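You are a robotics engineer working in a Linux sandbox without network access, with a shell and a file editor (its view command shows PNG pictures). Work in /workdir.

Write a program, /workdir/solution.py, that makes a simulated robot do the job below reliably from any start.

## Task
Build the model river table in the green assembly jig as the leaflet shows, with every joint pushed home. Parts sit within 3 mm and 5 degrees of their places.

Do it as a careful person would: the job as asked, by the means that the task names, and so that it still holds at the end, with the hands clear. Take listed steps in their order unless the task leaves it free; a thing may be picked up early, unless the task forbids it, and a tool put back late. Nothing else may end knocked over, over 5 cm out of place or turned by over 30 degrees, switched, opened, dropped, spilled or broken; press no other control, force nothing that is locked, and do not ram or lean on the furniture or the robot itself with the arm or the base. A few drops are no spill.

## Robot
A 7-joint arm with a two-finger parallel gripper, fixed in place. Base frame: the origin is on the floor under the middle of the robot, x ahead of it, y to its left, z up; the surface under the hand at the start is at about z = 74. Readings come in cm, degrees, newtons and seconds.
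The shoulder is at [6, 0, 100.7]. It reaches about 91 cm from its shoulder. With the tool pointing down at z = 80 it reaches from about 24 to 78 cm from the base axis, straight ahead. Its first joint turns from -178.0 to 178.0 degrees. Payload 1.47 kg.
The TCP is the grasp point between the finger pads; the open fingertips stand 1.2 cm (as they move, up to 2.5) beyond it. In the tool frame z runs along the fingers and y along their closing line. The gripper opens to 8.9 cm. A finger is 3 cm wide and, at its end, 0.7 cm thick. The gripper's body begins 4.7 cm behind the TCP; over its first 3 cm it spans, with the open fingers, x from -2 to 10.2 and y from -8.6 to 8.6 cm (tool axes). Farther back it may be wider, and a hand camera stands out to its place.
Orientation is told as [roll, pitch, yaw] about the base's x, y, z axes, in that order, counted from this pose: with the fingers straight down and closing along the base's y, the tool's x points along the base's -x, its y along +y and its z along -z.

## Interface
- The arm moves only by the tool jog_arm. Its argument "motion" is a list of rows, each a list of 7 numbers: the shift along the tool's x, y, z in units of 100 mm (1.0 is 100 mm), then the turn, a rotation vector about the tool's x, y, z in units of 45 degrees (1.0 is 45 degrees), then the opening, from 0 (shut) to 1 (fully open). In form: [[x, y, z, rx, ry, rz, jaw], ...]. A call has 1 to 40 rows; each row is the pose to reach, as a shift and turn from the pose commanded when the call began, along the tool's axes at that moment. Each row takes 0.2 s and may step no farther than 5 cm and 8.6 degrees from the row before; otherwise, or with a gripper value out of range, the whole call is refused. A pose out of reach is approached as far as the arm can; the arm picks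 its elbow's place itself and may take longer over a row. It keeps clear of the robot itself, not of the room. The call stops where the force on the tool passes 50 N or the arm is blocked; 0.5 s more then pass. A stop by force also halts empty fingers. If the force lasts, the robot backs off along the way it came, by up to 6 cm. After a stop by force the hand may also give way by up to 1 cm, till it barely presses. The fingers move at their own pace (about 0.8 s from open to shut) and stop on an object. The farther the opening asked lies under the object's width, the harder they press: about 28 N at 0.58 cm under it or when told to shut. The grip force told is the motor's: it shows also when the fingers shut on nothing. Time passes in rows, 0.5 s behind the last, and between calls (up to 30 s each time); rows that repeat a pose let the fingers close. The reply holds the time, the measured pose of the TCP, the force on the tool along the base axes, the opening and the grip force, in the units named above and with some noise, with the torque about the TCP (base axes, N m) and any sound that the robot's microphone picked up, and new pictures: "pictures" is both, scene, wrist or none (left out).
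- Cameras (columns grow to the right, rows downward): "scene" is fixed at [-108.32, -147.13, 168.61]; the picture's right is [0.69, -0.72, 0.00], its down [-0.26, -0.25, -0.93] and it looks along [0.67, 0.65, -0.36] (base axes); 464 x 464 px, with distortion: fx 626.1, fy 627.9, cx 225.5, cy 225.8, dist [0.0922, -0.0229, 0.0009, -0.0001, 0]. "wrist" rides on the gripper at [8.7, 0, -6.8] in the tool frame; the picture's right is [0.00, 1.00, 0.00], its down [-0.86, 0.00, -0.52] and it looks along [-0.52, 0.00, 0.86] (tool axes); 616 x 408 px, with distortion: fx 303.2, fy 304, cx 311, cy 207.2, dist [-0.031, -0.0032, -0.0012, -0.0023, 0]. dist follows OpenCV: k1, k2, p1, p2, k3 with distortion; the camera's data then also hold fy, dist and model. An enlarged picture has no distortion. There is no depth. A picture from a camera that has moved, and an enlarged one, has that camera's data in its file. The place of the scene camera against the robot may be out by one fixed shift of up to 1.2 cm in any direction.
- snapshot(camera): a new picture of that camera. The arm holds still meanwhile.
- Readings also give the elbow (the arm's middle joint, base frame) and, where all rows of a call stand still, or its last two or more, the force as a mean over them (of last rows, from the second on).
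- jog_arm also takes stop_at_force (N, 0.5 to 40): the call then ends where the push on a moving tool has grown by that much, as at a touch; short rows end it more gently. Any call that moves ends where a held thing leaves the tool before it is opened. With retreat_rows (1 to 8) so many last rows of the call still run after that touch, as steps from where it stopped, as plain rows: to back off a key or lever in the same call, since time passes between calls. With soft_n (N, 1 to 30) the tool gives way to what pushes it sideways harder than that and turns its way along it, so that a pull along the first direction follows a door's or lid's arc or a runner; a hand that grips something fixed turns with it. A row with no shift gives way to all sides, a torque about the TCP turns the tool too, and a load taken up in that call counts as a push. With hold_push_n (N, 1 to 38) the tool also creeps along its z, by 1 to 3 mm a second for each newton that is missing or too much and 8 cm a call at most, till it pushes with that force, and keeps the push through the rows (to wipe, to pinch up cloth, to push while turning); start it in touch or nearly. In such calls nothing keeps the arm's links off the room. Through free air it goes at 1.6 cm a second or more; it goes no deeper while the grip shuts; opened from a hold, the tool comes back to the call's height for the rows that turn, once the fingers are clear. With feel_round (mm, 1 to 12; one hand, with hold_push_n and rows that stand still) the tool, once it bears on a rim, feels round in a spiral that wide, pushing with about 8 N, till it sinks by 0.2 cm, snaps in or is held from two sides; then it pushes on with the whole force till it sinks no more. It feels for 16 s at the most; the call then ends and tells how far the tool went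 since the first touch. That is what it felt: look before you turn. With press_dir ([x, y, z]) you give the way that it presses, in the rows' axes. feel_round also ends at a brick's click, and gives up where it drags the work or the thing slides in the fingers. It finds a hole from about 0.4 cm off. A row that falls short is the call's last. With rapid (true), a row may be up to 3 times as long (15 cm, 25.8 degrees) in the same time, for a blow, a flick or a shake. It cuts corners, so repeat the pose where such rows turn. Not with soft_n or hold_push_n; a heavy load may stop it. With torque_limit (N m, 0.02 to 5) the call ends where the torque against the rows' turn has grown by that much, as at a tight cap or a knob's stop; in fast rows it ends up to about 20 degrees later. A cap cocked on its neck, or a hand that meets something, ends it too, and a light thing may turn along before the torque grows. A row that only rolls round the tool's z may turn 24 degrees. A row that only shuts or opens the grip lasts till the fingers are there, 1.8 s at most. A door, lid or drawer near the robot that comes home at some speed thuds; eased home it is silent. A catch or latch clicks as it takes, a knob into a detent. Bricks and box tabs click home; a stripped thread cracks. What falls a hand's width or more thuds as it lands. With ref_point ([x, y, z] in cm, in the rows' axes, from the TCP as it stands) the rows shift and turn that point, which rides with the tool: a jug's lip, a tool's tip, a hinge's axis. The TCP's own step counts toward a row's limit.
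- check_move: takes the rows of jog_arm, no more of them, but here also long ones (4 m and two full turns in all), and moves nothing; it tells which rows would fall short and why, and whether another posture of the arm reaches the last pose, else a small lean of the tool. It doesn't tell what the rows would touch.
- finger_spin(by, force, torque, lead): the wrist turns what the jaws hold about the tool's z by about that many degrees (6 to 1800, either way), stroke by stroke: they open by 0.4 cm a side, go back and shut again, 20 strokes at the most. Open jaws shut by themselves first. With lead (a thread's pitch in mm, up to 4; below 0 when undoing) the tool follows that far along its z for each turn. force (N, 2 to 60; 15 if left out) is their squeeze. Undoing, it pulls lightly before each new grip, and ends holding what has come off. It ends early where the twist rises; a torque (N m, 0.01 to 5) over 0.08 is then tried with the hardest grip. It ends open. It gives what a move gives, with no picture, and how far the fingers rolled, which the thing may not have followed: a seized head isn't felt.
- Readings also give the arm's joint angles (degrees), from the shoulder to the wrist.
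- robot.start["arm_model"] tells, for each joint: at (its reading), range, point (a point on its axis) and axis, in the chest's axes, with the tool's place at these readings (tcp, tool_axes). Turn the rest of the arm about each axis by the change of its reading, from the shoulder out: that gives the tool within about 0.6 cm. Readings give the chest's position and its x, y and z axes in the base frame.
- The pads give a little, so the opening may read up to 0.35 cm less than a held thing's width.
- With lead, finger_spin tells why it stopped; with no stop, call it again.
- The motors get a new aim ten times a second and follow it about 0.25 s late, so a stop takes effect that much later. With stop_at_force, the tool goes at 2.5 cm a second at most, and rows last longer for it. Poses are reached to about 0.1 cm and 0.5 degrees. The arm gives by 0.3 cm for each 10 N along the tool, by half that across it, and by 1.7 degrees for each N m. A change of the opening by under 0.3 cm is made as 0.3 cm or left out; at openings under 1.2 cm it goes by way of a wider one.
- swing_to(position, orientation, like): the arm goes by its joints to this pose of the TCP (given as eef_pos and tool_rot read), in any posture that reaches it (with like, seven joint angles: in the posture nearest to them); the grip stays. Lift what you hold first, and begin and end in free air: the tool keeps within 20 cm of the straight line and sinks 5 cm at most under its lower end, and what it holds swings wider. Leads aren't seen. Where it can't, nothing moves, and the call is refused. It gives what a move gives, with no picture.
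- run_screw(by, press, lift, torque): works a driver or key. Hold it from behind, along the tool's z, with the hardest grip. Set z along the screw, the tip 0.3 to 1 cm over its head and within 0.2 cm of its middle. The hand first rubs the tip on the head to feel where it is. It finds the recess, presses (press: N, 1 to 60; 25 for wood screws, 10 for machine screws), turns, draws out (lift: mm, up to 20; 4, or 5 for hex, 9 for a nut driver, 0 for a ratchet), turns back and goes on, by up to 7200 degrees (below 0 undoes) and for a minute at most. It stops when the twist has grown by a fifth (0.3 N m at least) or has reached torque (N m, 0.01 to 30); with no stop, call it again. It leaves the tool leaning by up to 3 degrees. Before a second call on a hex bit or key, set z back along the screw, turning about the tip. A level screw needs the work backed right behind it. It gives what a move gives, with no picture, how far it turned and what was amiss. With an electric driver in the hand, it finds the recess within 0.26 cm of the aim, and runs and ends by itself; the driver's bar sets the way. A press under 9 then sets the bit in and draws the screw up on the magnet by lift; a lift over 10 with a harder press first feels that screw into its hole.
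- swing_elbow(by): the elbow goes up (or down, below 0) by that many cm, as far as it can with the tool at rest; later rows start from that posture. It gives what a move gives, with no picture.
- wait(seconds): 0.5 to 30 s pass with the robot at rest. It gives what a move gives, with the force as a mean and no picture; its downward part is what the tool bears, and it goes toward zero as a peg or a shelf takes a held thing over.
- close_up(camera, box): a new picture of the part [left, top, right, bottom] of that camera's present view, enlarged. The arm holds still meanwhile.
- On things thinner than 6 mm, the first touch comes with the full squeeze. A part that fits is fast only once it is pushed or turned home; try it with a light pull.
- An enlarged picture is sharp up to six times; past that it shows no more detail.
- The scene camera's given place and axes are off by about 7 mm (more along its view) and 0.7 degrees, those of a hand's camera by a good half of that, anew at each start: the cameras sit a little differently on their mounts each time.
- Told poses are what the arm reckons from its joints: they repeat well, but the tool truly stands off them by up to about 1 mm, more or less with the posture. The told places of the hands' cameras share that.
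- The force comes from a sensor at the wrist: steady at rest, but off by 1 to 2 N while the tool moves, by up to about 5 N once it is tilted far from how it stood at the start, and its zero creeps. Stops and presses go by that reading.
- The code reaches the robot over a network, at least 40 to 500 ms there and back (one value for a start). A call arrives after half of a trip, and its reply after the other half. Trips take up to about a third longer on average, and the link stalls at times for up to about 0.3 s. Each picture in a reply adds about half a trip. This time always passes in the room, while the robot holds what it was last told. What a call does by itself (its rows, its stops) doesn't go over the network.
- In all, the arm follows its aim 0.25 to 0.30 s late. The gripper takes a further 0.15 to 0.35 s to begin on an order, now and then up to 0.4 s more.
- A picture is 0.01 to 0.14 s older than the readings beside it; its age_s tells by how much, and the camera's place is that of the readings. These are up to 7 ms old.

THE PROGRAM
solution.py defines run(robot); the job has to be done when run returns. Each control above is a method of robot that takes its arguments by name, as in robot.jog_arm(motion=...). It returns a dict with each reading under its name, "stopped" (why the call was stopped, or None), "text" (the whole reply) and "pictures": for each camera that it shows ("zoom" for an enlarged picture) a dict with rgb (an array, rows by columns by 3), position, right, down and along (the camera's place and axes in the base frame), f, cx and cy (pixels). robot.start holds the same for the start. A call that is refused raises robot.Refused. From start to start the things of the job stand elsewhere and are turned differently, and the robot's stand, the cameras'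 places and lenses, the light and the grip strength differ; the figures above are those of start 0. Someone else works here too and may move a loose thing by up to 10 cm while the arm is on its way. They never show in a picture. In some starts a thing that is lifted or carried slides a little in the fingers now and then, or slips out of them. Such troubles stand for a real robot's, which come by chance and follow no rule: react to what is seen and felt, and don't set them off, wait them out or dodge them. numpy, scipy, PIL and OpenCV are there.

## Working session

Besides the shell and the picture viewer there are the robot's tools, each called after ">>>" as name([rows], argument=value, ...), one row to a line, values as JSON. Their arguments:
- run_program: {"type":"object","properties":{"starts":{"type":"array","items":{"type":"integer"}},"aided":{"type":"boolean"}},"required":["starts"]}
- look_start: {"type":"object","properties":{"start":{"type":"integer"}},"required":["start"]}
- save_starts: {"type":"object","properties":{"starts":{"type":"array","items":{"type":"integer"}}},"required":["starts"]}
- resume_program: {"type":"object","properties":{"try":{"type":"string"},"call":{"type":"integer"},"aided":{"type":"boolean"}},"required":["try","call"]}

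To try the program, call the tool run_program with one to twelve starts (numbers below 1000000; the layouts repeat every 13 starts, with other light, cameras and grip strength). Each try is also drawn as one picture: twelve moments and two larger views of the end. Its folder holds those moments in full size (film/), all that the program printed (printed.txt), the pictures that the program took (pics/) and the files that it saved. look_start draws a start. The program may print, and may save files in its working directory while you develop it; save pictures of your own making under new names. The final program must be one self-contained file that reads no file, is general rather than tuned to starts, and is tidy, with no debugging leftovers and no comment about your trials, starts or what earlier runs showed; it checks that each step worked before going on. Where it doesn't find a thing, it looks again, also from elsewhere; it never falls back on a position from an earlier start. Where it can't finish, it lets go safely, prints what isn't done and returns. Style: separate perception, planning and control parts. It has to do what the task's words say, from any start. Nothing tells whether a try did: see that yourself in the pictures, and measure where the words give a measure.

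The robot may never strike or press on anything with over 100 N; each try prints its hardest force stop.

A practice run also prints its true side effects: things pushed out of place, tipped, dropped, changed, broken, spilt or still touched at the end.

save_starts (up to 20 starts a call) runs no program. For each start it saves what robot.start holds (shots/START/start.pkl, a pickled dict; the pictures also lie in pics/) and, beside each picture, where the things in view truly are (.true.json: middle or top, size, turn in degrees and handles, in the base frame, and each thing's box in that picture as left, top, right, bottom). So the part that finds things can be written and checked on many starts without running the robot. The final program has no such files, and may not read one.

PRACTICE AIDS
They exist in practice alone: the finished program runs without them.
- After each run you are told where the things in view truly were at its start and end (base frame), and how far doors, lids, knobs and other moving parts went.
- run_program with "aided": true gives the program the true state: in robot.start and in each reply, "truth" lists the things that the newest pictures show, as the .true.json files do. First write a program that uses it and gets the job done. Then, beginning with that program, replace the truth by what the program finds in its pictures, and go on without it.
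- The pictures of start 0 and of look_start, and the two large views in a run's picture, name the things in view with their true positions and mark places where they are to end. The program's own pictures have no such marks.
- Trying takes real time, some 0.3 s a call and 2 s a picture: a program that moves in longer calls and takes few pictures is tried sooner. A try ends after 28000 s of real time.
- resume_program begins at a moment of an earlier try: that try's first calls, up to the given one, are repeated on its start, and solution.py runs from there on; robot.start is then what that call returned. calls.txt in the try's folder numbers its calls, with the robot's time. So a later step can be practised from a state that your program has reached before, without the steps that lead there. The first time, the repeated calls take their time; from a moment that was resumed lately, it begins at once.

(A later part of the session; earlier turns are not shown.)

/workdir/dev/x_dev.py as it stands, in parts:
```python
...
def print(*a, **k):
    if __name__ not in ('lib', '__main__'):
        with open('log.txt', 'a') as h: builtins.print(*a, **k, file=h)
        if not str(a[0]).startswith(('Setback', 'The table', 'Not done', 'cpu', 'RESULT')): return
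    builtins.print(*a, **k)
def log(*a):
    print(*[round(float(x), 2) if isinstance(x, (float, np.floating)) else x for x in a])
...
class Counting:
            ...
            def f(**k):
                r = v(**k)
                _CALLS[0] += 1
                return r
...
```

```bash
cd /workdir; grep -n "" runs/041_start69/log.txt | sed -n '/==== step 10/,$p' | cut -c1-175 | grep -v "inspect \(foot\|leg\|stretcher\|wedge\)\|trim\|wedge over\|wedge down\|loose" | head -70
```

```text
257:==== step 10 walnut half t 1333.5
258:[k98] sight walnut half [ 0.12 -0.08 -0.07 -0.   -0.02  0.18] 0.92 0.88
259:at grip walnut half 0.0 6.57 True [-0.01 -0.    0.01 -0.1  -0.02  0.12] 0.83 0.76 [ 0.05 -0.01  0.04 -0.44 -0.44 -0.13]
260:shut 4.97 4.97 27.3 [0.5, -0.3, 0.4]
261:stopped: stopped in row 4: the held thing left the tool; the commanded pose is now the measured one 0.04 0.13 [0.0, -0.1, 0.2] 3.88
262:Setback: the walnut half slipped out of the fingers.
263:[c1003]
266:[k99] search walnut half 6 [np.float32(0.97)] [0.86 0.86 0.86 0.59 0.58 0.46 0.46 0.4 ]
267:[k100] found [30.24 55.03 74.74 -0.08 -0.1  45.52] [ 0. -0.  1.] 0.68 0.56
268:[c1061]
269:==== step 10 walnut half t 1476.5
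270:[k101] sight walnut half [ 0.01 -0.01 -0.01  0.11  0.04  0.03] 0.89 0.83
271:at grip walnut half 0.0 6.57 True [-0.02  0.03  0.03 -0.    0.08  0.05] 0.8 0.76 [ 0.03  0.02  0.05 -0.25 -0.41 -0.15]
272:shut 4.97 4.97 27.6 [0.4, -0.4, 0.9]
273:[k102] hold [ 0.01  0.05 -0.03  0.02  0.04  0.22] 0.93 0.89
274:stopped: stopped in row 4: the held thing left the tool; the commanded pose is now the measured one 15.84 41.63 [0.0, -0.2, 0.8] 0.0
275:Setback: the walnut half slipped out of the fingers.
276:[c1084]
279:[k103] search walnut half 6 [np.float32(0.97)] [0.86 0.86 0.86 0.59 0.58 0.46 0.46 0.46]
280:[k104] found [30.32 55.1  74.73 -0.12 -0.09 44.78] [ 0. -0.  1.] 0.73 0.59
281:[c1143]
290:[k113] inspect bearer [-0.04 -0.04 -0.02 -0.07  0.41  0.11] 0.69 0.58 388.4 0.01
291:[k114] inspect bearer [-0.05 -0.02 -0.01  0.   -0.13 -0.13] 0.68 0.55 353.4 0.01
292:[c1174]
293:==== step 10 walnut half t 1651.5
294:[k115] sight walnut half [ 0.01 -0.01  0.03  0.15  0.03  0.04] 0.89 0.84
295:at grip walnut half 0.0 6.57 True [-0.    0.02 -0.   -0.   -0.11  0.02] 0.83 0.8 [ 0.02  0.01  0.04 -0.26 -0.4  -0.15]
296:shut 4.97 4.97 27.9 [0.1, -0.5, 1.1]
297:[k116] hold [ 0.02  0.05 -0.02  0.02  0.02  0.18] 0.9 0.73
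298:[k117] hold [ 0.   -0.01  0.   -0.01  0.09  0.09] 0.9 0.79
299:hover (0, 0) [-0.04 -0.    0.02 -0.11  0.04 -0.04]
300:down -0.02 [-0.   -0.01  0.03 -0.11  0.04 -0.03] [0.0, -0.3, -0.3]
301:lean -3.84 [-3.82 -3.86] [0.89 0.87 0.1  0.64 0.12]
302:[k118] inspect walnut half [-0.09 -0.01 -0.04 -1.06  0.04 -0.27] 0.6 0.45 382.25 0.01
303:[k119] inspect bearer [-0.04 -0.07 -0.02 -0.12  0.54  0.1 ] 0.7 0.44 362.0 0.01
304:[k120] inspect bearer [-0.04  0.01 -0.01 -0.19 -0.46  0.03] 0.74 0.44 350.0 0.01
305:[c1243]
306:==== relocate walnut half t 1751.2
307:[k121] sight walnut half [-0.06 -0.04 -0.03  0.09 -0.02  0.11] 0.92 0.88
308:clasp 4.07 6.77 [ 0.33  0.42 -0.85] [ 3.15 -0.29  3.04]
309:at grip walnut half 4.07 6.77 True [ 0.04  0.04 -0.05 -0.1  -0.    0.18] 0.81 0.69 [ 0.04 -0.05  0.02 -0.65 -0.26 -0.05]
310:shut 4.93 4.97 27.3 [-0.1, 0.3, 1.2]
311:[k122] hold [ 0.01 -0.02 -0.02 -0.01 -0.02  0.43] 0.91 0.86
312:spot [  34.26   56.89   74.     -0.     -0.   -128.76]
313:stopped: stopped in row 4: the held thing left the tool; the commanded pose is now the measured one 0.11 0.29 [0.4, -0.2, 0.6] 3.88
314:Setback: the walnut half slipped out of the fingers.
315:[c1272]
317:[k123] search walnut half 6 [np.float32(0.96)] [0.77 0.77 0.55 0.49 0.45 0.45 0.44 0.35]
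318:[k124] found [  33.28   57.73   74.76   -0.1     0.22 -131.25] [-0. -0.  1.] 0.81 0.6
319:[c1330]
320:==== step 11 walnut half t 1906.2
321:[k125] sight walnut half [-0.03  0.01  0.01  0.19 -0.02  0.02] 0.91 0.84
322:at grip walnut half 0.0 6.57 True [-0.03  0.02  0.02  0.2   0.22  0.17] 0.79 0.55 [-0.11 -0.01  0.02 -0.3  -0.22 -0.08]
323:shut 4.97 4.97 27.0 [0.3, -0.3, 1.3]
324:[k126] hold [ 0.03 -0.03 -0.    0.01 -0.06  0.37] 0.86 0.74
325:[k127] hold [ 0.03 -0.    0.01  0.03  0.06 -0.01] 0.82 0.68
326:hover (0, 0) [-0.06 -0.   -0.01 -0.17  0.04  0.06]
327:down -0.01 [-0.03 -0.04  0.04 -0.17  0.04  0.05] [0.3, -0.4, 0.4]
328:lean 0.0 [-0.09 -0.35] [0.63 0.43 0.5  0.06 0.03]
329:[k128] inspect walnut half [-0.03 -0.01 -0.07  0.58  0.04 -0.25] 0.65 0.49 530.0 0.01
330:[k129] inspect bearer [-0.05 -0.01 -0.05 -0.07  0.61  0.02] 0.72 0.49 132.0 0.01
331:[k130] inspect bearer [-0.05  0.06 -0.06  0.02 -0.43 -0.16] 0.67 0.48 117.6 0.01
332:[c1400]
333:==== step 12 river t 1994.9
334:[k131] sight river [ 0.01 -0.    0.03  0.02  0.03  0.11] 0.87 0.81
335:at grip river 0.0 5.86 True [-0.04 -0.01  0.02  0.    0.2   0.23] 0.91 0.7 [ 0.05  0.02 -0.07  0.58  0.44  0.14]
336:shut 4.27 4.26 27.8 [0.8, -0.5, 1.1]
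337:[k132] hold [-0.03 -0.02  0.01 -0.    0.04  0.02] 0.92 0.77
338:[k133] hold [-0.02  0.01  0.03 -0.1   0.06  0.03] 0.87 0.67
339:hover (0, 0) [-0.02 -0.01  0.    0.12  0.07  0.26]
```

```bash
cd /workdir; grep -n "" runs/041_start63/log.txt | cut -c1-200 | grep -v "stopped:\|identified" | sed -n '1,62p' | grep -v "at grip\|shut" ; echo ...;  grep -n "" runs/041_start63/log.txt | cut -c1-165 | sed -n '196,240p' | grep -v "stopped:\|at grip\|shut"
```

```text
13:slips [0.38 0.49 0.4  0.18 0.21 0.12]
14:calibration [ 0.01  0.    0.01 -0.03  0.05  0.03] [3, 4, 3, 4, 3, 4, 4, 4] [ 0.13 -0.3  -0.84 -0.2  -0.28  0.24] [ 51.22   3.31  75.2    0.52  -0.71 -89.77] [0.01 0.01 0.02]
25:[c90]
26:==== step 0 foot t 119.4
27:[k1] sight foot [-0.03 -0.07  0.13 -0.    0.03  0.37] 0.85 0.7
30:[k2] hold [-0.05  0.01 -0.03  0.09  0.23 -0.02] 0.86 0.8
31:[k3] hold [ 0.01 -0.   -0.01  0.07  0.14  0.13] 0.87 0.77
32:hover (0, 0) [-0.01  0.02 -0.03  0.01  0.12 -0.2 ]
34:down -0.0 [ 0.02  0.    0.2   0.01 -0.18 -0.2 ] [0.2, -0.1, 0.3]
35:[k4] inspect foot [ 0.06 -0.    0.02 -0.02 -0.09 -0.26] 0.88 0.73 204.6 0.01
36:[c138]
37:==== step 1 foot t 201.7
38:[k5] sight foot [ 0.12  0.03  0.32 -0.01 -0.05  0.3 ] 0.81 0.74
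41:[k6] hold [ 0.04  0.01 -0.03  0.11 -0.22 -0.39] 0.82 0.66
42:[k7] hold [ 0.01 -0.01 -0.01  0.06 -0.1   0.09] 0.85 0.82
43:hover (0, 0) [ 0.    0.11 -0.   -0.01 -0.05  0.18]
45:down 0.68 [-0.02  0.02  0.88 -0.11 -0.05  0.18] [0.8, 2.0, 0.7]
46:[k8] hold [-0.01 -0.01 -0.    0.04 -0.03  0.09] 0.86 0.79
47:[k9] hold [ 0.01  0.01  0.    0.03 -0.    0.08] 0.85 0.82
48:hover (0, 0) [-0.04  0.04 -0.   -0.08 -0.08  0.02]
50:down 0.75 [-0.03  0.09  0.95 -0.08 -0.08  0.02] [0.3, 0.0, 0.0]
51:[k10] hold [-0.   -0.    0.    0.02  0.06 -0.03] 0.84 0.8
52:[k11] hold [-0.   -0.   -0.    0.    0.03  0.02] 0.85 0.82
53:hover (0.1, 0) [ 0.01  0.07  0.02 -0.11  0.01  0.02]
55:down 0.76 [-0.03  0.11  0.96 -0.11  0.01  0.02] [0.1, -0.2, 0.2]
56:[k12] hold [ 0.01  0.    0.    0.01  0.02 -0.01] 0.85 0.79
57:[k13] hold [-0.   -0.    0.    0.    0.01  0.01] 0.86 0.82
58:hover (-0.1, 0) [ 0.01  0.11 -0.04 -0.11  0.04  0.02]
60:down 0.05 [-0.02  0.04  0.25 -0.21  0.04  0.02] [-0.2, -0.2, 0.3]
61:[k14] inspect foot [-0.1   0.1   0.11  0.11  0.08  0.18] 0.85 0.74 206.6 0.01
62:[c219]
63:==== step 2 foot rail t 299.1
64:[k15] sight foot rail [ 0.02 -0.08  0.06 -0.   -0.02  0.41] 0.98 0.96
67:[k16] hold [-0.05 -0.01 -0.02  0.01 -0.01 -0.04] 0.87 0.72
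68:[k17] hold [-0.01 -0.01 -0.02  0.   -0.01  0.22] 0.75 0.66
69:hover (0, 0) [ 0.02 -0.02 -0.02 -0.2   0.09 -0.16]
71:down 1.13 [-0.01  0.04  1.33 -0.1   0.39 -0.04] [0.1, 0.2, -0.4]
72:[k18] hold [ 0.02 -0.   -0.26 -0.02  0.39 -0.17] 0.97 0.93
73:[k19] hold [-0.01 -0.    0.01 -0.01 -0.01  0.06] 0.91 0.84
74:hover (0, 0) [0.01 0.01 0.04 0.13 0.17 0.05]
76:down 1.43 [-0.05 -0.01  1.63  0.03  0.07 -0.13] [-1.0, 0.7, 1.0]
77:[k20] hold [-0.   -0.   -0.   -0.01 -0.01 -0.02] 0.97 0.96
78:[k21] hold [-0.    0.    0.01 -0.01 -0.    0.04] 0.89 0.8
79:hover (0.1, 0) [ 0.02 -0.05  0.03  0.05 -0.14 -0.27]
81:down 1.37 [-0.03 -0.05  1.58  0.05 -0.14 -0.15] [-0.4, 0.2, -0.4]
82:[k22] hold [-0.   -0.   -0.   -0.01 -0.02 -0.04] 0.98 0.97
83:[k23] hold [ 0.   -0.    0.01 -0.01 -0.    0.02] 0.9 0.81
84:hover (-0.1, 0) [-0.03 -0.04  0.02  0.06 -0.16 -0.25]
86:down 1.39 [-0.03 -0.02  1.59 -0.04 -0.06 -0.03] [-0.3, 0.4, 0.9]
87:[k24] hold [-0.    0.   -0.   -0.01 -0.01 -0.01] 0.98 0.97
88:[k25] hold [ 0.   -0.    0.01 -0.01 -0.    0.04] 0.92 0.87
89:hover (0, 0.1) [-0.06  0.03  0.01 -0.03 -0.17 -0.18]
91:down 1.55 [ 0.01  0.    1.75 -0.03 -0.17 -0.16] [0.1, 0.0, 0.3]
92:[k26] hold [ 0.    0.   -0.   -0.01 -0.01 -0.02] 0.97 0.96
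93:[k27] hold [-0.    0.    0.01 -0.01 -0.    0.03] 0.93 0.89
94:hover (0, -0.1) [-0.05 -0.04  0.05 -0.01 -0.18 -0.19]
...
196:[k66] hold [-0.05  0.01 -0.03  0.03  0.11  0.13] 0.75 0.53
198:[c587]
199:[k67] inspect foot [ 0.08  0.02 -0.07  0.34  0.09 -0.54] 0.57 0.41 295.2 0.01
200:[k68] inspect foot [ 0.01 -0.02 -0.15  0.16 -0.11 -0.26] 0.52 0.29 166.4 0.01
201:[k69] inspect foot rail [-0.   -0.02 -0.06 -0.17 -0.05 -0.06] 0.59 0.3 363.6 0.01
202:[k70] inspect leg [-0.02 -0.01 -0.08 -0.13  0.35 -0.07] 0.49 0.35 388.6 0.01
203:[c619]
204:==== step 3 leg t 759.8
205:doubt leg [ 0.02 -0.11  0.05  0.02 -0.02  0.26] 0.67 0.37
206:[k71] sight leg [-0.01 -0.09  0.11  0.11 -0.18  0.28] 0.57 0.38
209:[k72] hold [ 0.    0.01 -0.03 -0.02 -0.07  0.18] 0.73 0.49
210:[k73] hold [ 0.02 -0.   -0.01  0.1  -0.01 -0.09] 0.73 0.52
211:hover (0, 0) [ 0.    0.03 -0.01  0.11  0.15  0.15]
213:down 0.03 [-0.01  0.06  0.22  0.11  0.05  0.15] [-0.6, 0.2, 0.5]
214:spread [  9.72  -0.02   1.27   0.13   0.11 -89.9 ] [0.1, 1.4, 0.6]
215:[k74] inspect leg [ 0.18  0.01 -0.01 -0.13 -0.21  0.07] 0.68 0.55 238.8 0.01
216:[c686]
217:==== step 5 stretcher t 858.5
218:[k75] sight stretcher [ 0.11 -0.15  0.07 -0.   -0.01  0.09] 0.95 0.73
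221:[k76] hold [-0.12  0.02  0.    0.06  0.75 -0.17] 1.0 1.0
222:[k77] hold [ 0.    0.01 -0.01  0.02 -0.05  0.07] 0.93 0.88
223:hover (0, 0) [-0.02  0.01 -0.02  0.23 -0.08 -0.08]
225:down 0.06 [0.03 0.01 0.26 0.23 0.12 0.02] [0.4, 0.8, 0.4]
226:spread [-0.07  0.01  5.62  0.23  0.12  0.08] [-0.1, 0.4, 0.2]
227:[k78] inspect stretcher [ 0.01  0.02 -0.03  0.25 -0.68  0.39] 0.82 0.54 205.2 0.02
228:[c743]
229:[k79] inspect foot [ 0.12 -0.01 -0.14  0.21  0.61 -0.05] 0.6 0.34 112.2 0.01
230:[k80] inspect foot [ 0.03  0.01 -0.17  0.42 -0.11 -0.38] 0.64 0.48 105.2 0.01
231:[k81] inspect foot rail [ 0.12 -0.03 -0.08  0.08 -0.17 -0.01] 0.67 0.31 310.6 0.01
232:[k82] inspect leg [ 0.17 -0.02 -0.05 -0.22 -0.3  -0.38] 0.51 0.37 243.4 0.01
233:[k83] inspect leg [-0.02 -0.02 -0.12 -0.19 -0.09  0.43] 0.59 0.31 158.2 0.01
234:[k84] inspect stretcher [ 0.06  0.02 -0.03  2.12 -0.28  0.23] 0.51 0.27 261.4 0.01
235:[c773]
236:==== step 6 wedge t 972.0
237:doubt wedge [ 0.17  0.09  0.    0.73  0.28 -0.06] 0.9 0.4
238:[k85] sight wedge [-0.01  0.04  0.44  0.77 -1.37 -2.92] 0.66 0.53
```

```bash
cd /workdir; ls runs/041_start63 | grep -v "^k\|^c[0-9]"; cat > dev/calt.py <<'E'
import glob,re,numpy as np
from scipy.spatial.transform import Rotation as R
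np.set_printoptions(precision=2,suppress=True,linewidth=200)
rows=[]
for r in sorted(glob.glob('/workdir/runs/03[6-9]_*')+glob.glob('/workdir/runs/04*_*')):
    try: L=open(r+'/log.txt').read()
    except: continue
    m=re.findall(r'slips \[(.*?)\]\ncalibration \[.*?\] \[(.*?)\] \[(.*?)\] \[(.*?)\] \[(.*?)\]',L)
    if not m: continue
    sl,n,me,jp,res=m[-1]; f=lambda s:np.array(s.replace(',',' ').split(),float)
    jp=f(jp); M=R.from_rotvec(jp[3:],degrees=True).as_matrix(); tilt=np.degrees(M[:2,2])
    hov=len(re.findall(r'^hover \(',L,re.M)); steps=len(re.findall(r'^hover \(0, 0\)',L,re.M)); nud=hov-steps
    rows.append((abs(jp[2]-74.9),f'{r[14:]} n{len(f(n))} sl {f(sl)[:3].mean():.2f} me {f(me)} jig {jp[:3]} tilt {tilt} nudges {nud}'))
for _,s in sorted(rows)[::-1][:22]: print(s)
print(len(rows)); 
for _,s in sorted(rows)[::-1][22:]:
    if not s.endswith('nudges 0'): print(s)
E
python3 dev/calt.py
```

```text
calls.txt
film
film.png
log.txt
pics
printed.txt
solution.py
041_start63 n8 sl 0.42 me [ 0.13 -0.3  -0.84 -0.2  -0.28  0.24] jig [51.22  3.31 75.2 ] tilt [-0.78  0.12] nudges 18
040_start50 n8 sl 0.31 me [ 0.28  0.02  0.47 -0.27 -0.72  0.07] jig [50.72  3.04 75.09] tilt [0.17 0.23] nudges 4
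040_start54 n15 sl 0.53 me [-0.1  -0.43 -0.   -0.25 -0.07  0.49] jig [47.88 38.26 75.  ] tilt [0.19 0.09] nudges 0
040_start56 n8 sl 0.12 me [ 0.22 -0.24 -0.56  0.09  0.17 -0.51] jig [47.9  38.18 74.82] tilt [-0.05 -0.04] nudges 1
039_start45 n8 sl 0.11 me [ 0.2  -0.22 -0.49  0.17  0.1   0.05] jig [37.08 41.7  74.82] tilt [0.12 0.07] nudges 0
038_start30 n8 sl 0.13 me [-0.15  0.1   0.55  0.13  0.25 -0.28] jig [47.76 38.23 74.83] tilt [ 0.1  -0.05] nudges 0
041_start68 n8 sl 0.09 me [-0.38 -0.15  0.45 -0.    0.7  -0.01] jig [47.83 31.06 74.84] tilt [0.03 0.03] nudges 1
038_start37 n8 sl 0.09 me [0.03 0.49 0.33 0.15 0.33 0.08] jig [50.77  3.27 74.85] tilt [ 0.04 -0.08] nudges 0
038_start35 n8 sl 0.14 me [ 0.33  0.04 -0.69  0.22 -0.21 -0.15] jig [50.86  3.17 74.85] tilt [-0.1   0.04] nudges 0
038_start33 n8 sl 0.12 me [-0.51 -0.19  0.11 -0.13  0.46  0.27] jig [50.81 -6.83 74.85] tilt [0.04 0.06] nudges 1
039_start48 n8 sl 0.09 me [ 0.15  0.18  0.22 -0.19 -0.3   0.28] jig [50.81  3.2  74.95] tilt [-0.06  0.03] nudges 0
041_start73 n8 sl 0.13 me [-0.09 -0.03  0.12 -0.42  0.05 -0.16] jig [30.12 48.76 74.86] tilt [-0.08  0.12] nudges 0
041_start64 n8 sl 0.11 me [-0.33  0.17  0.68 -0.04 -0.16  0.09] jig [50.88  3.24 74.86] tilt [-0.1  -0.08] nudges 5
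040_start51 n8 sl 0.08 me [-0.18 -0.16  0.53 -0.09  0.03 -0.27] jig [50.76  3.22 74.86] tilt [-0.   -0.03] nudges 0
039_start49 n8 sl 0.10 me [-0.31  0.12 -0.39 -0.27 -0.06 -0.04] jig [44.22 34.68 74.86] tilt [ 0.04 -0.07] nudges 4
040_start57 n8 sl 0.10 me [ 0.23 -0.17  0.17  0.11  0.02 -0.01] jig [47.74 38.24 74.94] tilt [0.01 0.02] nudges 0
041_start65 n8 sl 0.12 me [0.13 0.23 0.77 0.03 0.35 0.12] jig [50.83  3.24 74.93] tilt [-0.1  -0.12] nudges 0
039_start42 n8 sl 0.14 me [ 0.03 -0.42  0.38  0.01 -0.6   0.24] jig [47.76 31.06 74.87] tilt [0.07 0.16] nudges 0
039_start41 n8 sl 0.08 me [-0.02  0.02 -0.34 -0.25 -0.36 -0.25] jig [47.87 38.14 74.87] tilt [-0.07 -0.  ] nudges 0
038_start36 n8 sl 0.09 me [-0.14 -0.14  0.39 -0.75 -0.06  0.21] jig [44.25 34.65 74.87] tilt [0.   0.01] nudges 0
041_start62 n8 sl 0.14 me [-0.27 -0.19 -0.33  0.04 -0.11 -0.4 ] jig [44.24 34.67 74.88] tilt [ 0.01 -0.07] nudges 4
039_start40 n8 sl 0.09 me [ 0.03  0.67  0.11 -0.03 -0.12 -0.15] jig [50.82 -1.8  74.88] tilt [-0.01 -0.  ] nudges 0
48
039_start37 n8 sl 0.09 me [0.02 0.5  0.31 0.13 0.35 0.05] jig [50.76  3.28 74.88] tilt [ 0.06 -0.07] nudges 1
039_start46 n8 sl 0.10 me [ 0.41 -0.04  0.23  0.15  0.1  -0.01] jig [50.79 -6.79 74.92] tilt [-0.02  0.04] nudges 8
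041_start67 n8 sl 0.10 me [ 0.23 -0.63  0.07  0.14 -0.25 -0.02] jig [47.83 38.23 74.89] tilt [-0.02 -0.05] nudges 6
040_start52 n8 sl 0.18 me [ 0.05 -0.24 -0.48 -0.01  0.11  0.38] jig [50.7   3.25 74.89] tilt [0.13 0.04] nudges 8
038_start27 n8 sl 0.16 me [-0.25  0.11 -0.45  0.24  0.32  0.01] jig [50.89 -1.79 74.89] tilt [-0.18 -0.04] nudges 4
039_start31 n8 sl 0.11 me [-0.19  0.03 -0.72  0.19 -0.24 -0.05] jig [47.9  38.17 74.9 ] tilt [-0.09 -0.09] nudges 2
038_start26 n8 sl 0.10 me [-0.28 -0.35  0.27  0.36  0.28 -0.31] jig [50.83  3.23 74.9 ] tilt [-0.03 -0.1 ] nudges 4
```

```bash
cd /workdir; wc -l src/*.py; cat src/75_scout.py
```

```text
   161 src/00_head.py
   238 src/10_models.py
    22 src/15_kinds.py
   202 src/20_vision.py
   154 src/25_detect.py
   283 src/30_locate.py
    62 src/40_kinematics.py
   677 src/45_plan.py
    82 src/60_arm.py
    47 src/65_eye.py
   271 src/70_hand.py
   214 src/75_scout.py
   136 src/80_job.py
     8 src/90_run.py
  2557 total
class Scout:
    """Takes the camera to where it can see things, and keeps the world's record of them true."""
    ON_THE_BENCH = {FOOT: 2, RAIL: 1, STRETCHER: 1, BEARER: 2, WALNUT: 2, RIVER: 1, HOLDER: 1}
    SAFE_HEIGHT = BENCH + 39

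    def __init__(self, hand):
        self.hand, self.arm, self.eye, self.planner, self.world = hand, hand.arm, hand.eye, hand.planner, hand.world

    def overviews(self, azimuths, radius=55):
        """Pictures from high above the bench, in those of these directions from the shoulder that the arm can take."""
        arm = self.arm
        for azimuth in azimuths:
            point = carry(shift(*arm.kinematics.shoulder[:2], BENCH) @ turn(z=azimuth), (radius, -10, 0))
            goal = view_pose(point, 51, azimuth - 90, 15)
            if self.visit(goal) if arm.aim[2, 3] < self.SAFE_HEIGHT - 0.5 else arm.swing(goal):
                yield self.eye.look()

    def sweep(self, radius, offsets):
        return list(self.overviews(self.arm.kinematics.polar(self.world.jig.pose)[1] + np.array(offsets), radius))

    def find_jig(self):
        start = self.arm.kinematics.polar(self.arm.aim)[1]
        for shot in self.overviews(start + np.array([0, 25, -25, 50, -50, 75, -75, 100, -100])):
            if found := identify(PlanView([shot], self.eye.tint, shot.eye, 45), {JIG: 1}, [], calibrated=False):
                return found[0]
        raise Trouble("the jig is nowhere to be seen")

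    def survey(self):
        """Finds the jig, the leaflet and the parts, and measures how the camera sits on the hand."""
        arm, world, eye = self.arm, self.world, self.eye
        arm.set_opening(FULL_GAP)
        self.hand.line(shift(z=max(0, self.SAFE_HEIGHT - arm.aim[2, 3])) @ arm.aim, 3.0)
        jig = world.jig = self.find_jig()
        plan = PlanView(self.sweep(55, range(-54, 73, 18)), eye.tint, jig.middle, 72)
        jig.pose = (identify(plan, {JIG: 1}, [], calibrated=False) or [jig])[0].pose
        jig.pose = max(jig.pose, jig.pose @ turn(z=180), key=lambda pose: pose[:2, 1] @ jig.middle[:2])
        self.take_stock(plan, calibrated=False)
        self.calibrate()
        for shot in plan.shots:
            shot.pose = shot.told @ eye.mount_error
        self.take_stock(plan, calibrated=True)
        for radius in (53, 42):
            if self.missing():
                plan.shots += self.sweep(radius, range(-81, 100, 18))
                self.take_stock(plan, calibrated=True)
        if self.missing():
            raise Trouble("not found: " + ", ".join(kind.name for kind in self.missing()))
        world.clutter = find_clutter(plan, world.things)
        world.set_bounds()

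    def missing(self):
        counts = {kind: count - len(self.world.loose(kind)) for kind, count in self.ON_THE_BENCH.items()}
        return {kind: count for kind, count in counts.items() if count}

    def take_stock(self, plan, calibrated):
        """Lists afresh what the pictures show round the jig."""
        world = self.world
        world.things = [world.jig] + find_leaflet(plan, world.jig.pose)
        while found := identify(plan, self.missing(), world.things, calibrated):
            world.things += found
        for holder in world.loose(HOLDER):
            world.things += holder_contents(plan.shots, holder, self.eye.tint)

    def calibrate(self):
        """Looks at the jig's four screws from all round, with the jig now to the left and now to the right."""
        jig, eye, views = self.world.jig, self.eye, []
        azimuth, screws = self.arm.kinematics.polar(jig.pose)[1], carry(jig.pose, JIG_SCREWS)
        for turned, distance in ((0, 24), (27, 28), (-14, 22)):
            for yaw, pitch, ahead, aside in ((45, 0, 0, 10), (45, 15, -4, -10), (135, 22, 0, -10), (135, -10, 3, 10),
                                             (225, 22, -4, 10), (225, -10, 3, -10), (315, 0, 3, -10), (315, 15, 0, 10)):
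                point = jig.pose[:3, 3] + carry(turn(z=azimuth + yaw + turned), (ahead, aside, 0))
                if self.visit(view_pose(point, distance, azimuth + yaw + turned, pitch)):
                    wide = eye.look()
                    shots = [(eye.enlarge(wide, wide.project(screws[screw])[0], 6), screw) for screw in np.nonzero(wide.sees(screws))[0]]
                    crosses = [(shot, screw, screw_cross(shot, screws[screw], eye.tint)) for shot, screw in shots]
                    views.append([cross for cross in crosses if cross[2] is not None])
            if sum(map(len, views)) >= 20:
                mount_error, pose, misses = calibrate(views, jig.pose)
                log("calibration", np.median(eye.mount_readings, axis=0), [len(view) for view in views], twist_of(mount_error), twist_of(pose), np.percentile(misses, [50, 80, 100]))
                if (misses < 0.04).sum() >= 19:
                    eye.mount_error, jig.pose, jig.seat = mount_error, pose, pose
                    return
        raise Trouble("the camera could not be measured against the jig")

    def visit(self, pose):
        """Goes to a view pose, if there is room there and a way to it, and spreads the fingers so that they hide little."""
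        arm, obstacles = self.arm, self.world.obstacles()
        if (pose is None or min(self.planner.room(pose, gap, obstacles) for gap in (arm.opening, FULL_GAP)) < 0.5
                or not self.planner.route(arm.aim, pose, arm.opening, obstacles)):
            return False
        self.hand.travel(pose)
        arm.set_opening(FULL_GAP)
        return True

    def sight(self, thing, grip):
        """Measures a loose part closely, from above the grip that is meant for it; in doubt also from elsewhere."""
        goal, others = thing.pose @ grip.tool, self.world.others(thing)
        poses = [self.planner.raised(backed(goal, back), goal[2, 3] + height) for back, height in ((4, 8), (8, 12), (12, 17))]
        if not (any(self.visit(raised[0]) for raised in poses if raised) or any(map(self.visit, self.planner.best_views(thing, 3)))):
            raise Trouble(f"there is no view of the {thing.kind.name}")
        shots = self.eye.photograph([thing], others)
        fit = fit_loose(thing, shots, others)
        if fit.support > 0.3 and (fit.support < 0.55 or fit.weakest < 0.4):
            log("doubt", thing.kind.name, twist_of(invert(thing.pose) @ fit.pose), fit.support, fit.weakest)
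            shots += self.photograph([thing], self.planner.best_views(thing, 2))
            fit = fit_loose(thing, shots, others)
        keep("sight", thing, self.world, shots, fit)
        log("sight", thing.kind.name, twist_of(invert(thing.pose) @ fit.pose), fit.support, fit.weakest)
        if not fit.sound:
            thing.lost = True
            raise Trouble(f"the {thing.kind.name} is not where it was")
        thing.pose = fit.pose

    def photograph(self, things, poses):
        return [shot for pose in poses if self.visit(pose) for shot in self.eye.photograph(things, self.world.others())]

    def inspect(self, things):
        """Measures fitted parts, a single one from two sides, several from four; in doubt it looks again."""
        world = self.world
        corners = np.concatenate([thing.boxes.corners() for thing in things])
        middle, size = (corners.min(0) + corners.max(0)) / 2, np.ptp(corners, axis=0).max()
        outer = carry(invert(world.jig.pose), middle)[0]
        views = (((-40, -25), (35, -30), (145, -30), (220, -25)) if len(things) > 1 else ((225, -5), (140, -15)) if outer > 3
                 else ((-45, -5), (40, -15)) if outer < -3 else ((-55, -5), (235, -15)))
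        shots = self.photograph(things, [self.planner.viewpoint(middle, 15 + 0.4 * size, pitch, heading(world.jig.pose[:3, 0]) + facing)
                                         for facing, pitch in views])
        if world.lean or (world.fitted(WALNUT) and not world.fitted(RIVER)):
            self.measure_lean(shots)
        fits = []
        for thing in things:
            fit, seen = fit_in_place(thing, shots, world.others(thing)), shots
            if not shows_home(fit, thing) or fit.spread[:3].max() > 0.06:
                log("doubt", thing.kind.name, twist_of(invert(thing.seat) @ fit.pose), fit.support, fit.weakest, fit.seen, fit.spread)
                seen = shots + self.photograph([thing], self.planner.best_views(thing, 2))
                fit = fit_in_place(thing, seen, world.others(thing))
            keep("inspect", thing, world, seen, fit)
            log("inspect", thing.kind.name, twist_of(invert(world.jig.pose) @ fit.pose @ invert(thing.seat) @ world.jig.pose @ shift(*(thing.step.seat @ shift(*thing.kind.shape.centre))[:3, 3])) - np.r_[(thing.step.seat @ shift(*thing.kind.shape.centre))[:3, 3], 0, 0, 0], fit.support, fit.weakest, fit.seen, fit.spread[:3].max())
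            thing.pose = fit.pose if fit.sound else thing.pose
            fits.append(fit)
        return fits

    def measure_lean(self, shots):
        """Finds from the bearers how far the trestle has tipped."""
        world, bearers, trials = self.world, self.world.fitted(BEARER), []
        for lean in (0, -2, 2, -4, 4):
            world.set_lean(lean)
            fits = [refit(bearer, shots, world.others(bearer), IN_PLACE, 0.4) for bearer in bearers]
            trials.append((sum(fit.support * fit.weakest for fit in fits), fits))
        fits = max(trials, key=lambda trial: trial[0])[1]
        rises = [np.sign(fit.pose[:3, 0] @ world.jig.pose[:3, 1]) * fit.pose[:3, 0] @ world.jig.pose[:3, 2] for fit in fits if fit.sound]
        world.set_lean(np.degrees(np.mean(rises)) if rises and len(world.fitted(WALNUT)) == 1 else 0.0)
        log("lean", world.lean, np.degrees(rises), np.array([trial[0] for trial in trials]))
        for bearer, fit in zip(bearers, fits):
            bearer.pose = fit.pose if fit.sound else bearer.pose

    def search(self, thing):
        """Looks for a lost thing round where it was last, then over the whole bench."""
        world = self.world
        self.look_round(thing.middle)
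        for radius in (55, 42):
            if not thing.lost:
                return
            shots = self.sweep(radius, range(-81, 100, 18))
            space = SpaceView(shots, self.eye.tint, thing.kind.material, world.others(thing), world.worth_searching, world.jig.middle, 72, 0.7)
            for _ in range(3):
                places = space.places(thing.kind.shape)
                if thing.lost and places and places[0][0] > 0.35:
                    point = carry(places[0][1], thing.kind.shape.centre)
                    log("overview", radius, places[0][0], point)
                    space.clear(point, 6)
                    self.look_round(point)
        if thing.lost:
            raise Impasse(f"the {thing.kind.name} is nowhere to be seen")

    def look_round(self, point):
        """Looks at a place from all sides, for whatever is lost."""
        point = np.r_[point[:2], BENCH + 2]
        shots = [self.eye.look() for pose in self.planner.views_round(point, 6) if self.visit(pose)]
        self.check_loose(shots, point)
        for thing in sorted(self.world.things, key=lambda thing: thing.kind is not HOLDER):
            if thing.lost:
                self.recognise(thing, shots, point)

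    def recognise(self, thing, shots, point):
        """If the pictures seem to show a lost thing near the point, it is measured from close by."""
        world, others = self.world, self.world.others(thing)
        places = SpaceView(shots, self.eye.tint, thing.kind.material, others, world.worth_searching, point, 25, 0.4).places(thing.kind.shape)
        fits = fit_anyhow(thing, world.likely_poses(thing), places, shots, others)
        keep("search", thing, world, shots, fits[0] if fits else Fit(thing.pose))
        log("search", thing.kind.name, len(shots), [round(place[0], 2) for place in places[:1]], np.array([fit.support for fit in fits[:8]]))
        if not fits or fits[0].support < 0.4:
            return
        found = Thing(thing.kind, fits[0].pose)
        world.things.append(found)
        try:
            shots = self.photograph([found], self.planner.best_views(found, 3))
        finally:
            world.things.remove(found)
        fit = next(iter(fit_anyhow(thing, [fit.pose for fit in fits[:6]], [], shots, others)), Fit(thing.pose))
        keep("found", thing, world, shots, fit)
        log("found", twist_of(fit.pose @ shift(*thing.kind.shape.centre)), fit.pose[2, :3], fit.support, fit.weakest)
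        if fit.sound and fit.weakest > 0.22:
            world.put(thing, fit.pose)

    def check_loose(self, shots, point):
        """Loose things near the point may have been knocked: those that the pictures don't show are lost."""
        for thing in self.world.others():
            if thing.seat is None and thing.kind is not LEAFLET and thing.boxes.gap_to(Boxes.spanning([[point, point]]), 18) < 18:
                fit = fit_loose(thing, shots, self.world.others(thing))
                log("loose", thing.kind.name, fit.support, fit.weakest, fit.seen, difference(fit.pose, thing.pose)[0])
                thing.lost = is_missing(fit)
                thing.pose = fit.pose if fit.sound else thing.pose
```

```bash
cd /workdir; cat src/70_hand.py; cat dev/mk.sh dev/build.sh
```

```text
class Hand:
    """Moves the hand, and the part in it, among the things on the bench."""
    STRETCH = 13                # rows of a long way after which the elbow and the hold are checked
    NUDGES = ((0, 0), (0, 0), (0.1, 0), (-0.1, 0), (0, 0.1), (0, -0.1), (0.17, 0.12), (-0.17, -0.12), (0.17, -0.12), (-0.17, 0.12))
    # Where a wedge is tried next if it lands on the stretcher: at least this far outward, and this far sideways.
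    WEDGE_TRIES = [(outward, sideways) for outward, aside in ((-0.19, 0), (-0.15, 0), (-0.11, 0), (-0.07, 0.05), (-0.03, 0.1), (0.02, 0.05), (0.08, 0.15))
                   for sideways in ((0, aside, -aside) if aside else (0,))]

    def __init__(self, arm, eye, planner):
        self.arm, self.eye, self.planner, self.world = arm, eye, planner, planner.world
        self.held = None        # the part in the fingers,
        self.hold = None        # its pose in the tool's frame,
        self.width = 0.0        # its width between them,
        self.origin = None      # the pose that it was taken from,
        self.clarity = 0.0      # and the best support that pictures of this hold have had

    def move(self, poses, **options):
        """Tells whether the move ran to its end."""
        ended = self.arm.follow(poses, **options)
        self.check_hold(ended)
        return ended

    def line(self, goal, step, **options):
        return self.move(between(self.arm.aim, goal, step), **options)

    def check_hold(self, ended=True):
        if self.held is None:
            return
        if not ended:
            self.arm.rest(3)
        self.held.pose = self.arm.pose @ self.hold
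        if self.arm.gap < 0.5 * self.width:
            thing, self.held = self.held, None
            thing.lost = True
            self.withdraw()
            raise Trouble(f"the {thing.kind.name} slipped out of the fingers")

    def travel(self, goal):
        gap, load = (self.width, load_boxes(self.held.kind, self.hold)) if self.held else (self.arm.opening, None)
        route = self.planner.route(self.arm.aim, goal, gap, self.world.obstacles(self.held), load)
        if route is None:
            raise Trouble("there is no clear way")
        across, down = route
        for first in range(0, len(across), self.STRETCH):
            ended = self.move(across[first:first + self.STRETCH]) and self.arm.raise_elbow(15 if across[first + self.STRETCH:] else 2)
            self.check_hold(ended)
            if not ended:
                raise Trouble("a move was stopped on the way")
        if not self.move(down):
            raise Trouble("a move was stopped on the way down")

    def withdraw(self, distance=4.0):
        """Backs out along the fingers, or else straight up, as far as there is room."""
        start, obstacles = self.arm.aim, self.world.obstacles(self.held)
        ways = [between(start, goal, 1.0) for goal in (backed(start, distance), shift(z=distance) @ start, backed(start, distance / 2))]
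        self.move(max(ways, key=lambda way: min(0.08, *(self.planner.room(pose, self.arm.gap, obstacles) for pose in way))))

    def take(self, thing, grip, opening):
        """Takes a part and lifts it a little."""
        arm, goal, name = self.arm, thing.pose @ grip.tool, thing.kind.name
        arm.set_opening(opening)
        self.travel(backed(goal, 4))
        arrived = self.line(goal, 0.5, stop_at_force=8)
        if arrived and thing.kind is WEDGE and lowest_point(hand_boxes(grip.width).at(goal)) < lowest_point(thing.boxes) + 0.3:
            self.line(shift(z=-0.3) @ goal, 0.1, stop_at_force=3)       # it lies so flat that the fingertips feel for the bench
        fit = refit(thing, [self.eye.look()], self.world.others(thing), IN_PLACE, 0.4)
        log("at grip", name, grip.cost, opening, arrived, twist_of(invert(goal) @ arm.pose), fit.support, fit.weakest, twist_of(invert(thing.pose) @ fit.pose))
        if arrived and fit.support > 0.4:
            arm.set_opening(0)
            log("shut", arm.gap, grip.width, arm.reading["gripper_force"], arm.reading["contact_force"])
            if -0.45 < arm.gap - grip.width < opening - grip.width - 0.2:
                return self.lift(thing, grip)
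            arm.set_opening(opening)
        if fit.support > 0.4:
            thing.misses += 2 * (goal @ shift(z=fingertip(grip.width)),)
        self.withdraw()
        thing.lost = True
        raise Trouble(f"the fingers missed the {name}")

    def lift(self, thing, grip):
        """Lifts a gripped part a little; if it can't be seen there, or has nearly slid out, it is put back."""
        arm, start = self.arm, self.arm.aim
        self.held, self.width, self.origin, self.clarity = thing, arm.gap, thing.pose, 0.0
        self.hold = invert(arm.pose) @ thing.pose @ grip.settling
        planned, pivot = bite(thing.kind, grip.shut, grip.width), shift(*grip.shut[:3, 3])
        likely = (between(self.hold, invert(arm.pose) @ thing.pose, 5, 4)
                  + [self.hold @ pivot @ turn(z=angle) @ invert(pivot) for angle in (-12, -6, 6, 12)])
        self.line(shift(z=2.0) @ start, 0.5, stop_at_force=20)
        if self.measure_hold(likely) and bite(thing.kind, invert(self.hold), self.width) > min(0.6, 0.6 * planned, planned - 0.35):
            return
        self.line(start, 0.15, stop_at_force=4)
        self.release()
        thing.lost = True
        thing.misses += (start @ shift(z=fingertip(grip.width)),)
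        raise Trouble(f"the {thing.kind.name} is not held well")

    def measure_hold(self, likely=()):
        """Finds how the part sits in the fingers, trying the likely holds too; gives the pictures if they showed it."""
        thing, wide = self.held, self.eye.look()
        self.check_hold()
        thing.pose, others = wide.tool @ self.hold, self.world.others(thing)
        shots = self.eye.photograph([thing], others, wide=wide)
        least = np.clip(0.77 * self.clarity, 0.45, 0.62)
        fit = fit_held(thing, wide.tool, shots, others, least, [wide.tool @ hold for hold in likely])
        keep("hold", thing, self.world, shots, fit)
        log("hold", twist_of(invert(wide.tool) @ fit.pose @ invert(self.hold)), fit.support, fit.weakest)
        if not fit.sound or fit.support < least:
            return None
        thing.pose, self.hold, self.clarity = fit.pose, invert(wide.tool) @ fit.pose, max(self.clarity, fit.support)
        return shots

    def lower(self, poses, force, step=0.15):
        """Takes the held part through the poses, till it meets something."""
        tools = [self.arm.aim] + [pose @ invert(self.hold) for pose in poses]
        return self.move([tool for a, b in zip(tools, tools[1:]) for tool in between(a, b, step, 0.5)], stop_at_force=force)

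    def release(self):
        thing, obstacles = self.held, self.world.obstacles(self.held)
        self.held = None
        self.arm.set_opening(self.planner.opening(self.arm.aim, self.width, obstacles, (0.9, 0.6, 0.45)) or self.width + 0.6)
        self.withdraw()
        return thing

    def confirm_hold(self, step, seat):
        """Measures the hold over the joint and checks that the part can still be fitted with it; gives the pictures."""
        shots = self.measure_hold()
        if not (shots and self.planner.can_fit(step, seat, invert(self.hold), self.width, self.world.obstacles(self.held), -0.1)):
            raise Trouble(f"the {step.kind.name} has shifted in the fingers")
        return shots

    def insert(self, step, seat):
        """Takes the held part to its joint, puts it in and lets it go."""
        self.travel(self.world.target(step, seat, step.hover) @ invert(self.hold))
        if not (self.start_wedge if step.kind is WEDGE else self.sink)(step, seat):
            raise Trouble(f"the {step.kind.name} does not go into its joint")
        self.held.step, self.held.seat = step, seat
        if step.spread:
            self.lower([shift(*self.world.outward(step) * step.spread) @ seat], 4, 0.1)
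            self.arm.rest(3)
            log("spread", twist_of(invert(self.world.jig.pose) @ self.arm.pose @ self.hold), self.arm.reading["contact_force"])
            self.held.pose = shift(*self.world.outward(step) * min(step.spread, 0.08)) @ seat
        if self.world.lean and len(self.world.fitted(WALNUT)) == 2:
            self.world.set_lean(0.0)
            self.lower([self.held.seat], 6, 0.1)
        self.release()

    def sink(self, step, seat):
        """Lowers the held part into its joint; where it meets the rim, it tries again a little aside."""
        world = self.world
        for nudge in self.NUDGES:
            self.confirm_hold(step, seat)
            lowest = release_height(step, invert(self.hold), self.width)
            aside = shift(*world.jig.pose[:3, :2] @ nudge)
            way = [aside @ pose for pose in world.way_in(step, seat, lowest - step.overtravel)]
            self.lower(way[:1], 5, 0.5)
            self.arm.rest(2)
            log("hover", nudge, twist_of(invert(way[0]) @ self.arm.pose @ self.hold))
            self.lower(way[1:], 4)
            height = self.height_over(seat) - lowest
            log("down", height, twist_of(invert(way[-1]) @ self.held.pose), self.arm.reading["contact_force"])
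            if height > 0.15 and self.measure_hold():
                height = self.height_over(seat) - lowest
            if 0.15 < height < min(0.9, step.entry - 0.3):
                self.lower([shift(z=-height - step.overtravel) @ self.held.pose], step.push, 0.1)
                height = self.height_over(seat) - lowest
                log("pushed", height, twist_of(invert(way[-1]) @ self.held.pose), self.arm.reading["contact_force"])
            if height < min(0.9, step.entry - 0.3):
                self.held.pose = shift(z=-lowest) @ self.held.pose
                return True
            self.lower([pose for pose in way[::-1] if pose[2, 3] > self.held.pose[2, 3] + 0.2] + [shift(z=0.7) @ way[0]], 15, 0.4)
        return False

    def start_wedge(self, step, seat):
        """Lowers a wedge till its tip is just past the floor of the leg's notch; it is let go there and pressed afterwards.

        The tip feels its way outward over that floor, so that it passes close to the leg's face. Farther
        out or deeper down, the stiff fingers would force the joint open and the wedge would drop too far.
        """
        world, tries = self.world, list(self.WEDGE_TRIES)
        outward, sideways = tries.pop(0)
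        while tries and outward < 0.25:
            slot = self.slot_offset(seat, self.confirm_hold(step, seat))
            aside = world.outward(step) * outward + world.jig.pose[:3, 1] * (slot + sideways)
            over = shift(*aside) @ shift(z=step.entry + 0.5) @ world.target(step, seat)
            self.lower([over], 5, 0.5)
            self.trim(over)
            start = self.arm.aim
            log("wedge over", outward, sideways, twist_of(invert(world.jig.pose) @ self.arm.pose @ self.hold), self.arm.reading["contact_force"])
            ended = self.line(shift(z=0.5 - self.height_over(seat)) @ start, 0.15, stop_at_force=3)
            self.check_hold(ended=False)
            log("wedge down", ended, twist_of(invert(world.jig.pose) @ self.arm.pose @ self.hold), self.arm.reading["contact_force"])
            if ended and self.height_over(seat) < 0.7:
                return True
            if self.height_over(seat) > 1.4:
                least, sideways = tries.pop(0)
                outward = max(outward, least)
            else:
                outward += 0.035
            self.line(shift(z=1.0) @ start, 0.4)
        return False

    def slot_offset(self, seat, shots):
        """How far sideways the pictures of a held wedge show its slot from where it was measured."""
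        stretcher, = self.world.fitted(STRETCHER)
        fit, slot = refit(stretcher, shots, self.world.others(stretcher), IN_PLACE, 0.4), carry(seat, (0, 0, 3))
        log("slot", carry(fit.pose @ invert(stretcher.pose), slot) - slot, fit.support, fit.weakest)
        return (carry(fit.pose @ invert(stretcher.pose), slot) - slot) @ self.world.jig.pose[:3, 1] * (fit.support > 0.6)

    def trim(self, pose):
        """Brings the held part's lower end exactly to where this pose has it.

        The arm stops only on a grid of poses; leaning the part a little shifts that grid against its end.
        """
        trials = []
        for direction in (None, 0, 180, 90, 270, 45, 225, 135, 315, 22, 202, 112, 292):
            lean = np.eye(4) if direction is None else turn(*0.5 * turn(z=direction)[:3, 0])
            self.move([pose @ lean @ invert(self.hold)] * 3)
            trials.append((np.linalg.norm(self.held.pose[:2, 3] - pose[:2, 3]), self.arm.pose))
            if trials[-1][0] < 0.025:
                break
        log("trim", np.array([trial[0] for trial in trials]))
        self.move([min(trials, key=lambda trial: trial[0])[1]] * 3)

    def height_over(self, seat):
        return self.held.middle[2] - carry(seat, self.held.kind.shape.centre)[2]

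    def set_down(self, pose):
        self.travel(shift(z=2.0) @ pose @ invert(self.hold))
        seen = self.measure_hold()
        if self.lower([shift(z=1.5) @ pose], 5, 0.5):
            self.lower([shift(z=-0.2) @ pose], 4)
        self.held.pose = pose
        self.release().lost = not seen

    def set_down_here(self):
        """Lowers the held part till something bears it, and lets it go."""
        self.lower([shift(z=BENCH - 0.2 - lowest_point(self.held.boxes)) @ self.held.pose], 4, 0.3)
        self.release()

    def park(self):
        self.travel(self.planner.overhead(self.arm.aim))

    def drag(self, thing, tool, way):
        """Sets the shut fingers on a loose part and draws it over the bench."""
        arm = self.arm
        arm.set_opening(0)
        self.travel(shift(z=1.5) @ tool)
        thing.lost = True
        if not self.line(shift(z=-1.0) @ tool, 0.15, stop_at_force=3):
            log("touch", twist_of(invert(tool) @ arm.pose), arm.reading["contact_force"])
            self.line(way @ arm.aim, 0.5, hold_push_n=4, press_dir=(-arm.aim[2, :3]).tolist())
            log("dragged", twist_of(invert(way @ tool) @ arm.pose), arm.reading["contact_force"])
            arm.aim, thing.pose = arm.pose, way @ thing.pose
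        self.line(shift(z=3) @ arm.aim, 0.5)

    def press(self, thing, force):
        """Presses a fitted part home with the shut fingers, where it stands highest; tells whether they could get at it."""
        tops, homes = (carry(pose, thing.step.pads) for pose in (thing.pose, thing.seat))
        pressed = False
        for pad in np.argsort(homes[:, 2] - tops[:, 2]):
            height, tool = tops[pad, 2] - homes[pad, 2], self.planner.choose_press(thing, tops[pad])
            if height > 0.12 and tool is not None:
                self.arm.set_opening(0)
                self.travel(shift(z=1.5) @ tool)
                self.line(shift(z=-height - thing.step.overtravel - 0.1) @ tool, 0.1, stop_at_force=force)
                log("pressed", height, self.arm.pose[2, 3] - tool[2, 3], self.arm.reading["contact_force"])
                self.line(shift(z=3) @ tool, 0.5)
                pressed = True
        return pressed


#!/bin/bash
# mk.sh [checkpoint]
cd /workdir; dev/build.sh dev/x_state.py dev/x_dev.py
[ -n "$1" ] && sed -i "s#^RESUME = None#RESUME = '/workdir/runs/$1.pkl'#" solution.py
grep -n '^RESUME' solution.py
#!/bin/bash
cd /workdir; cat src/[0-9]*.py $@ > solution.py; python3 -c "import ast;ast.parse(open('solution.py').read())"; wc -l solution.py
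```

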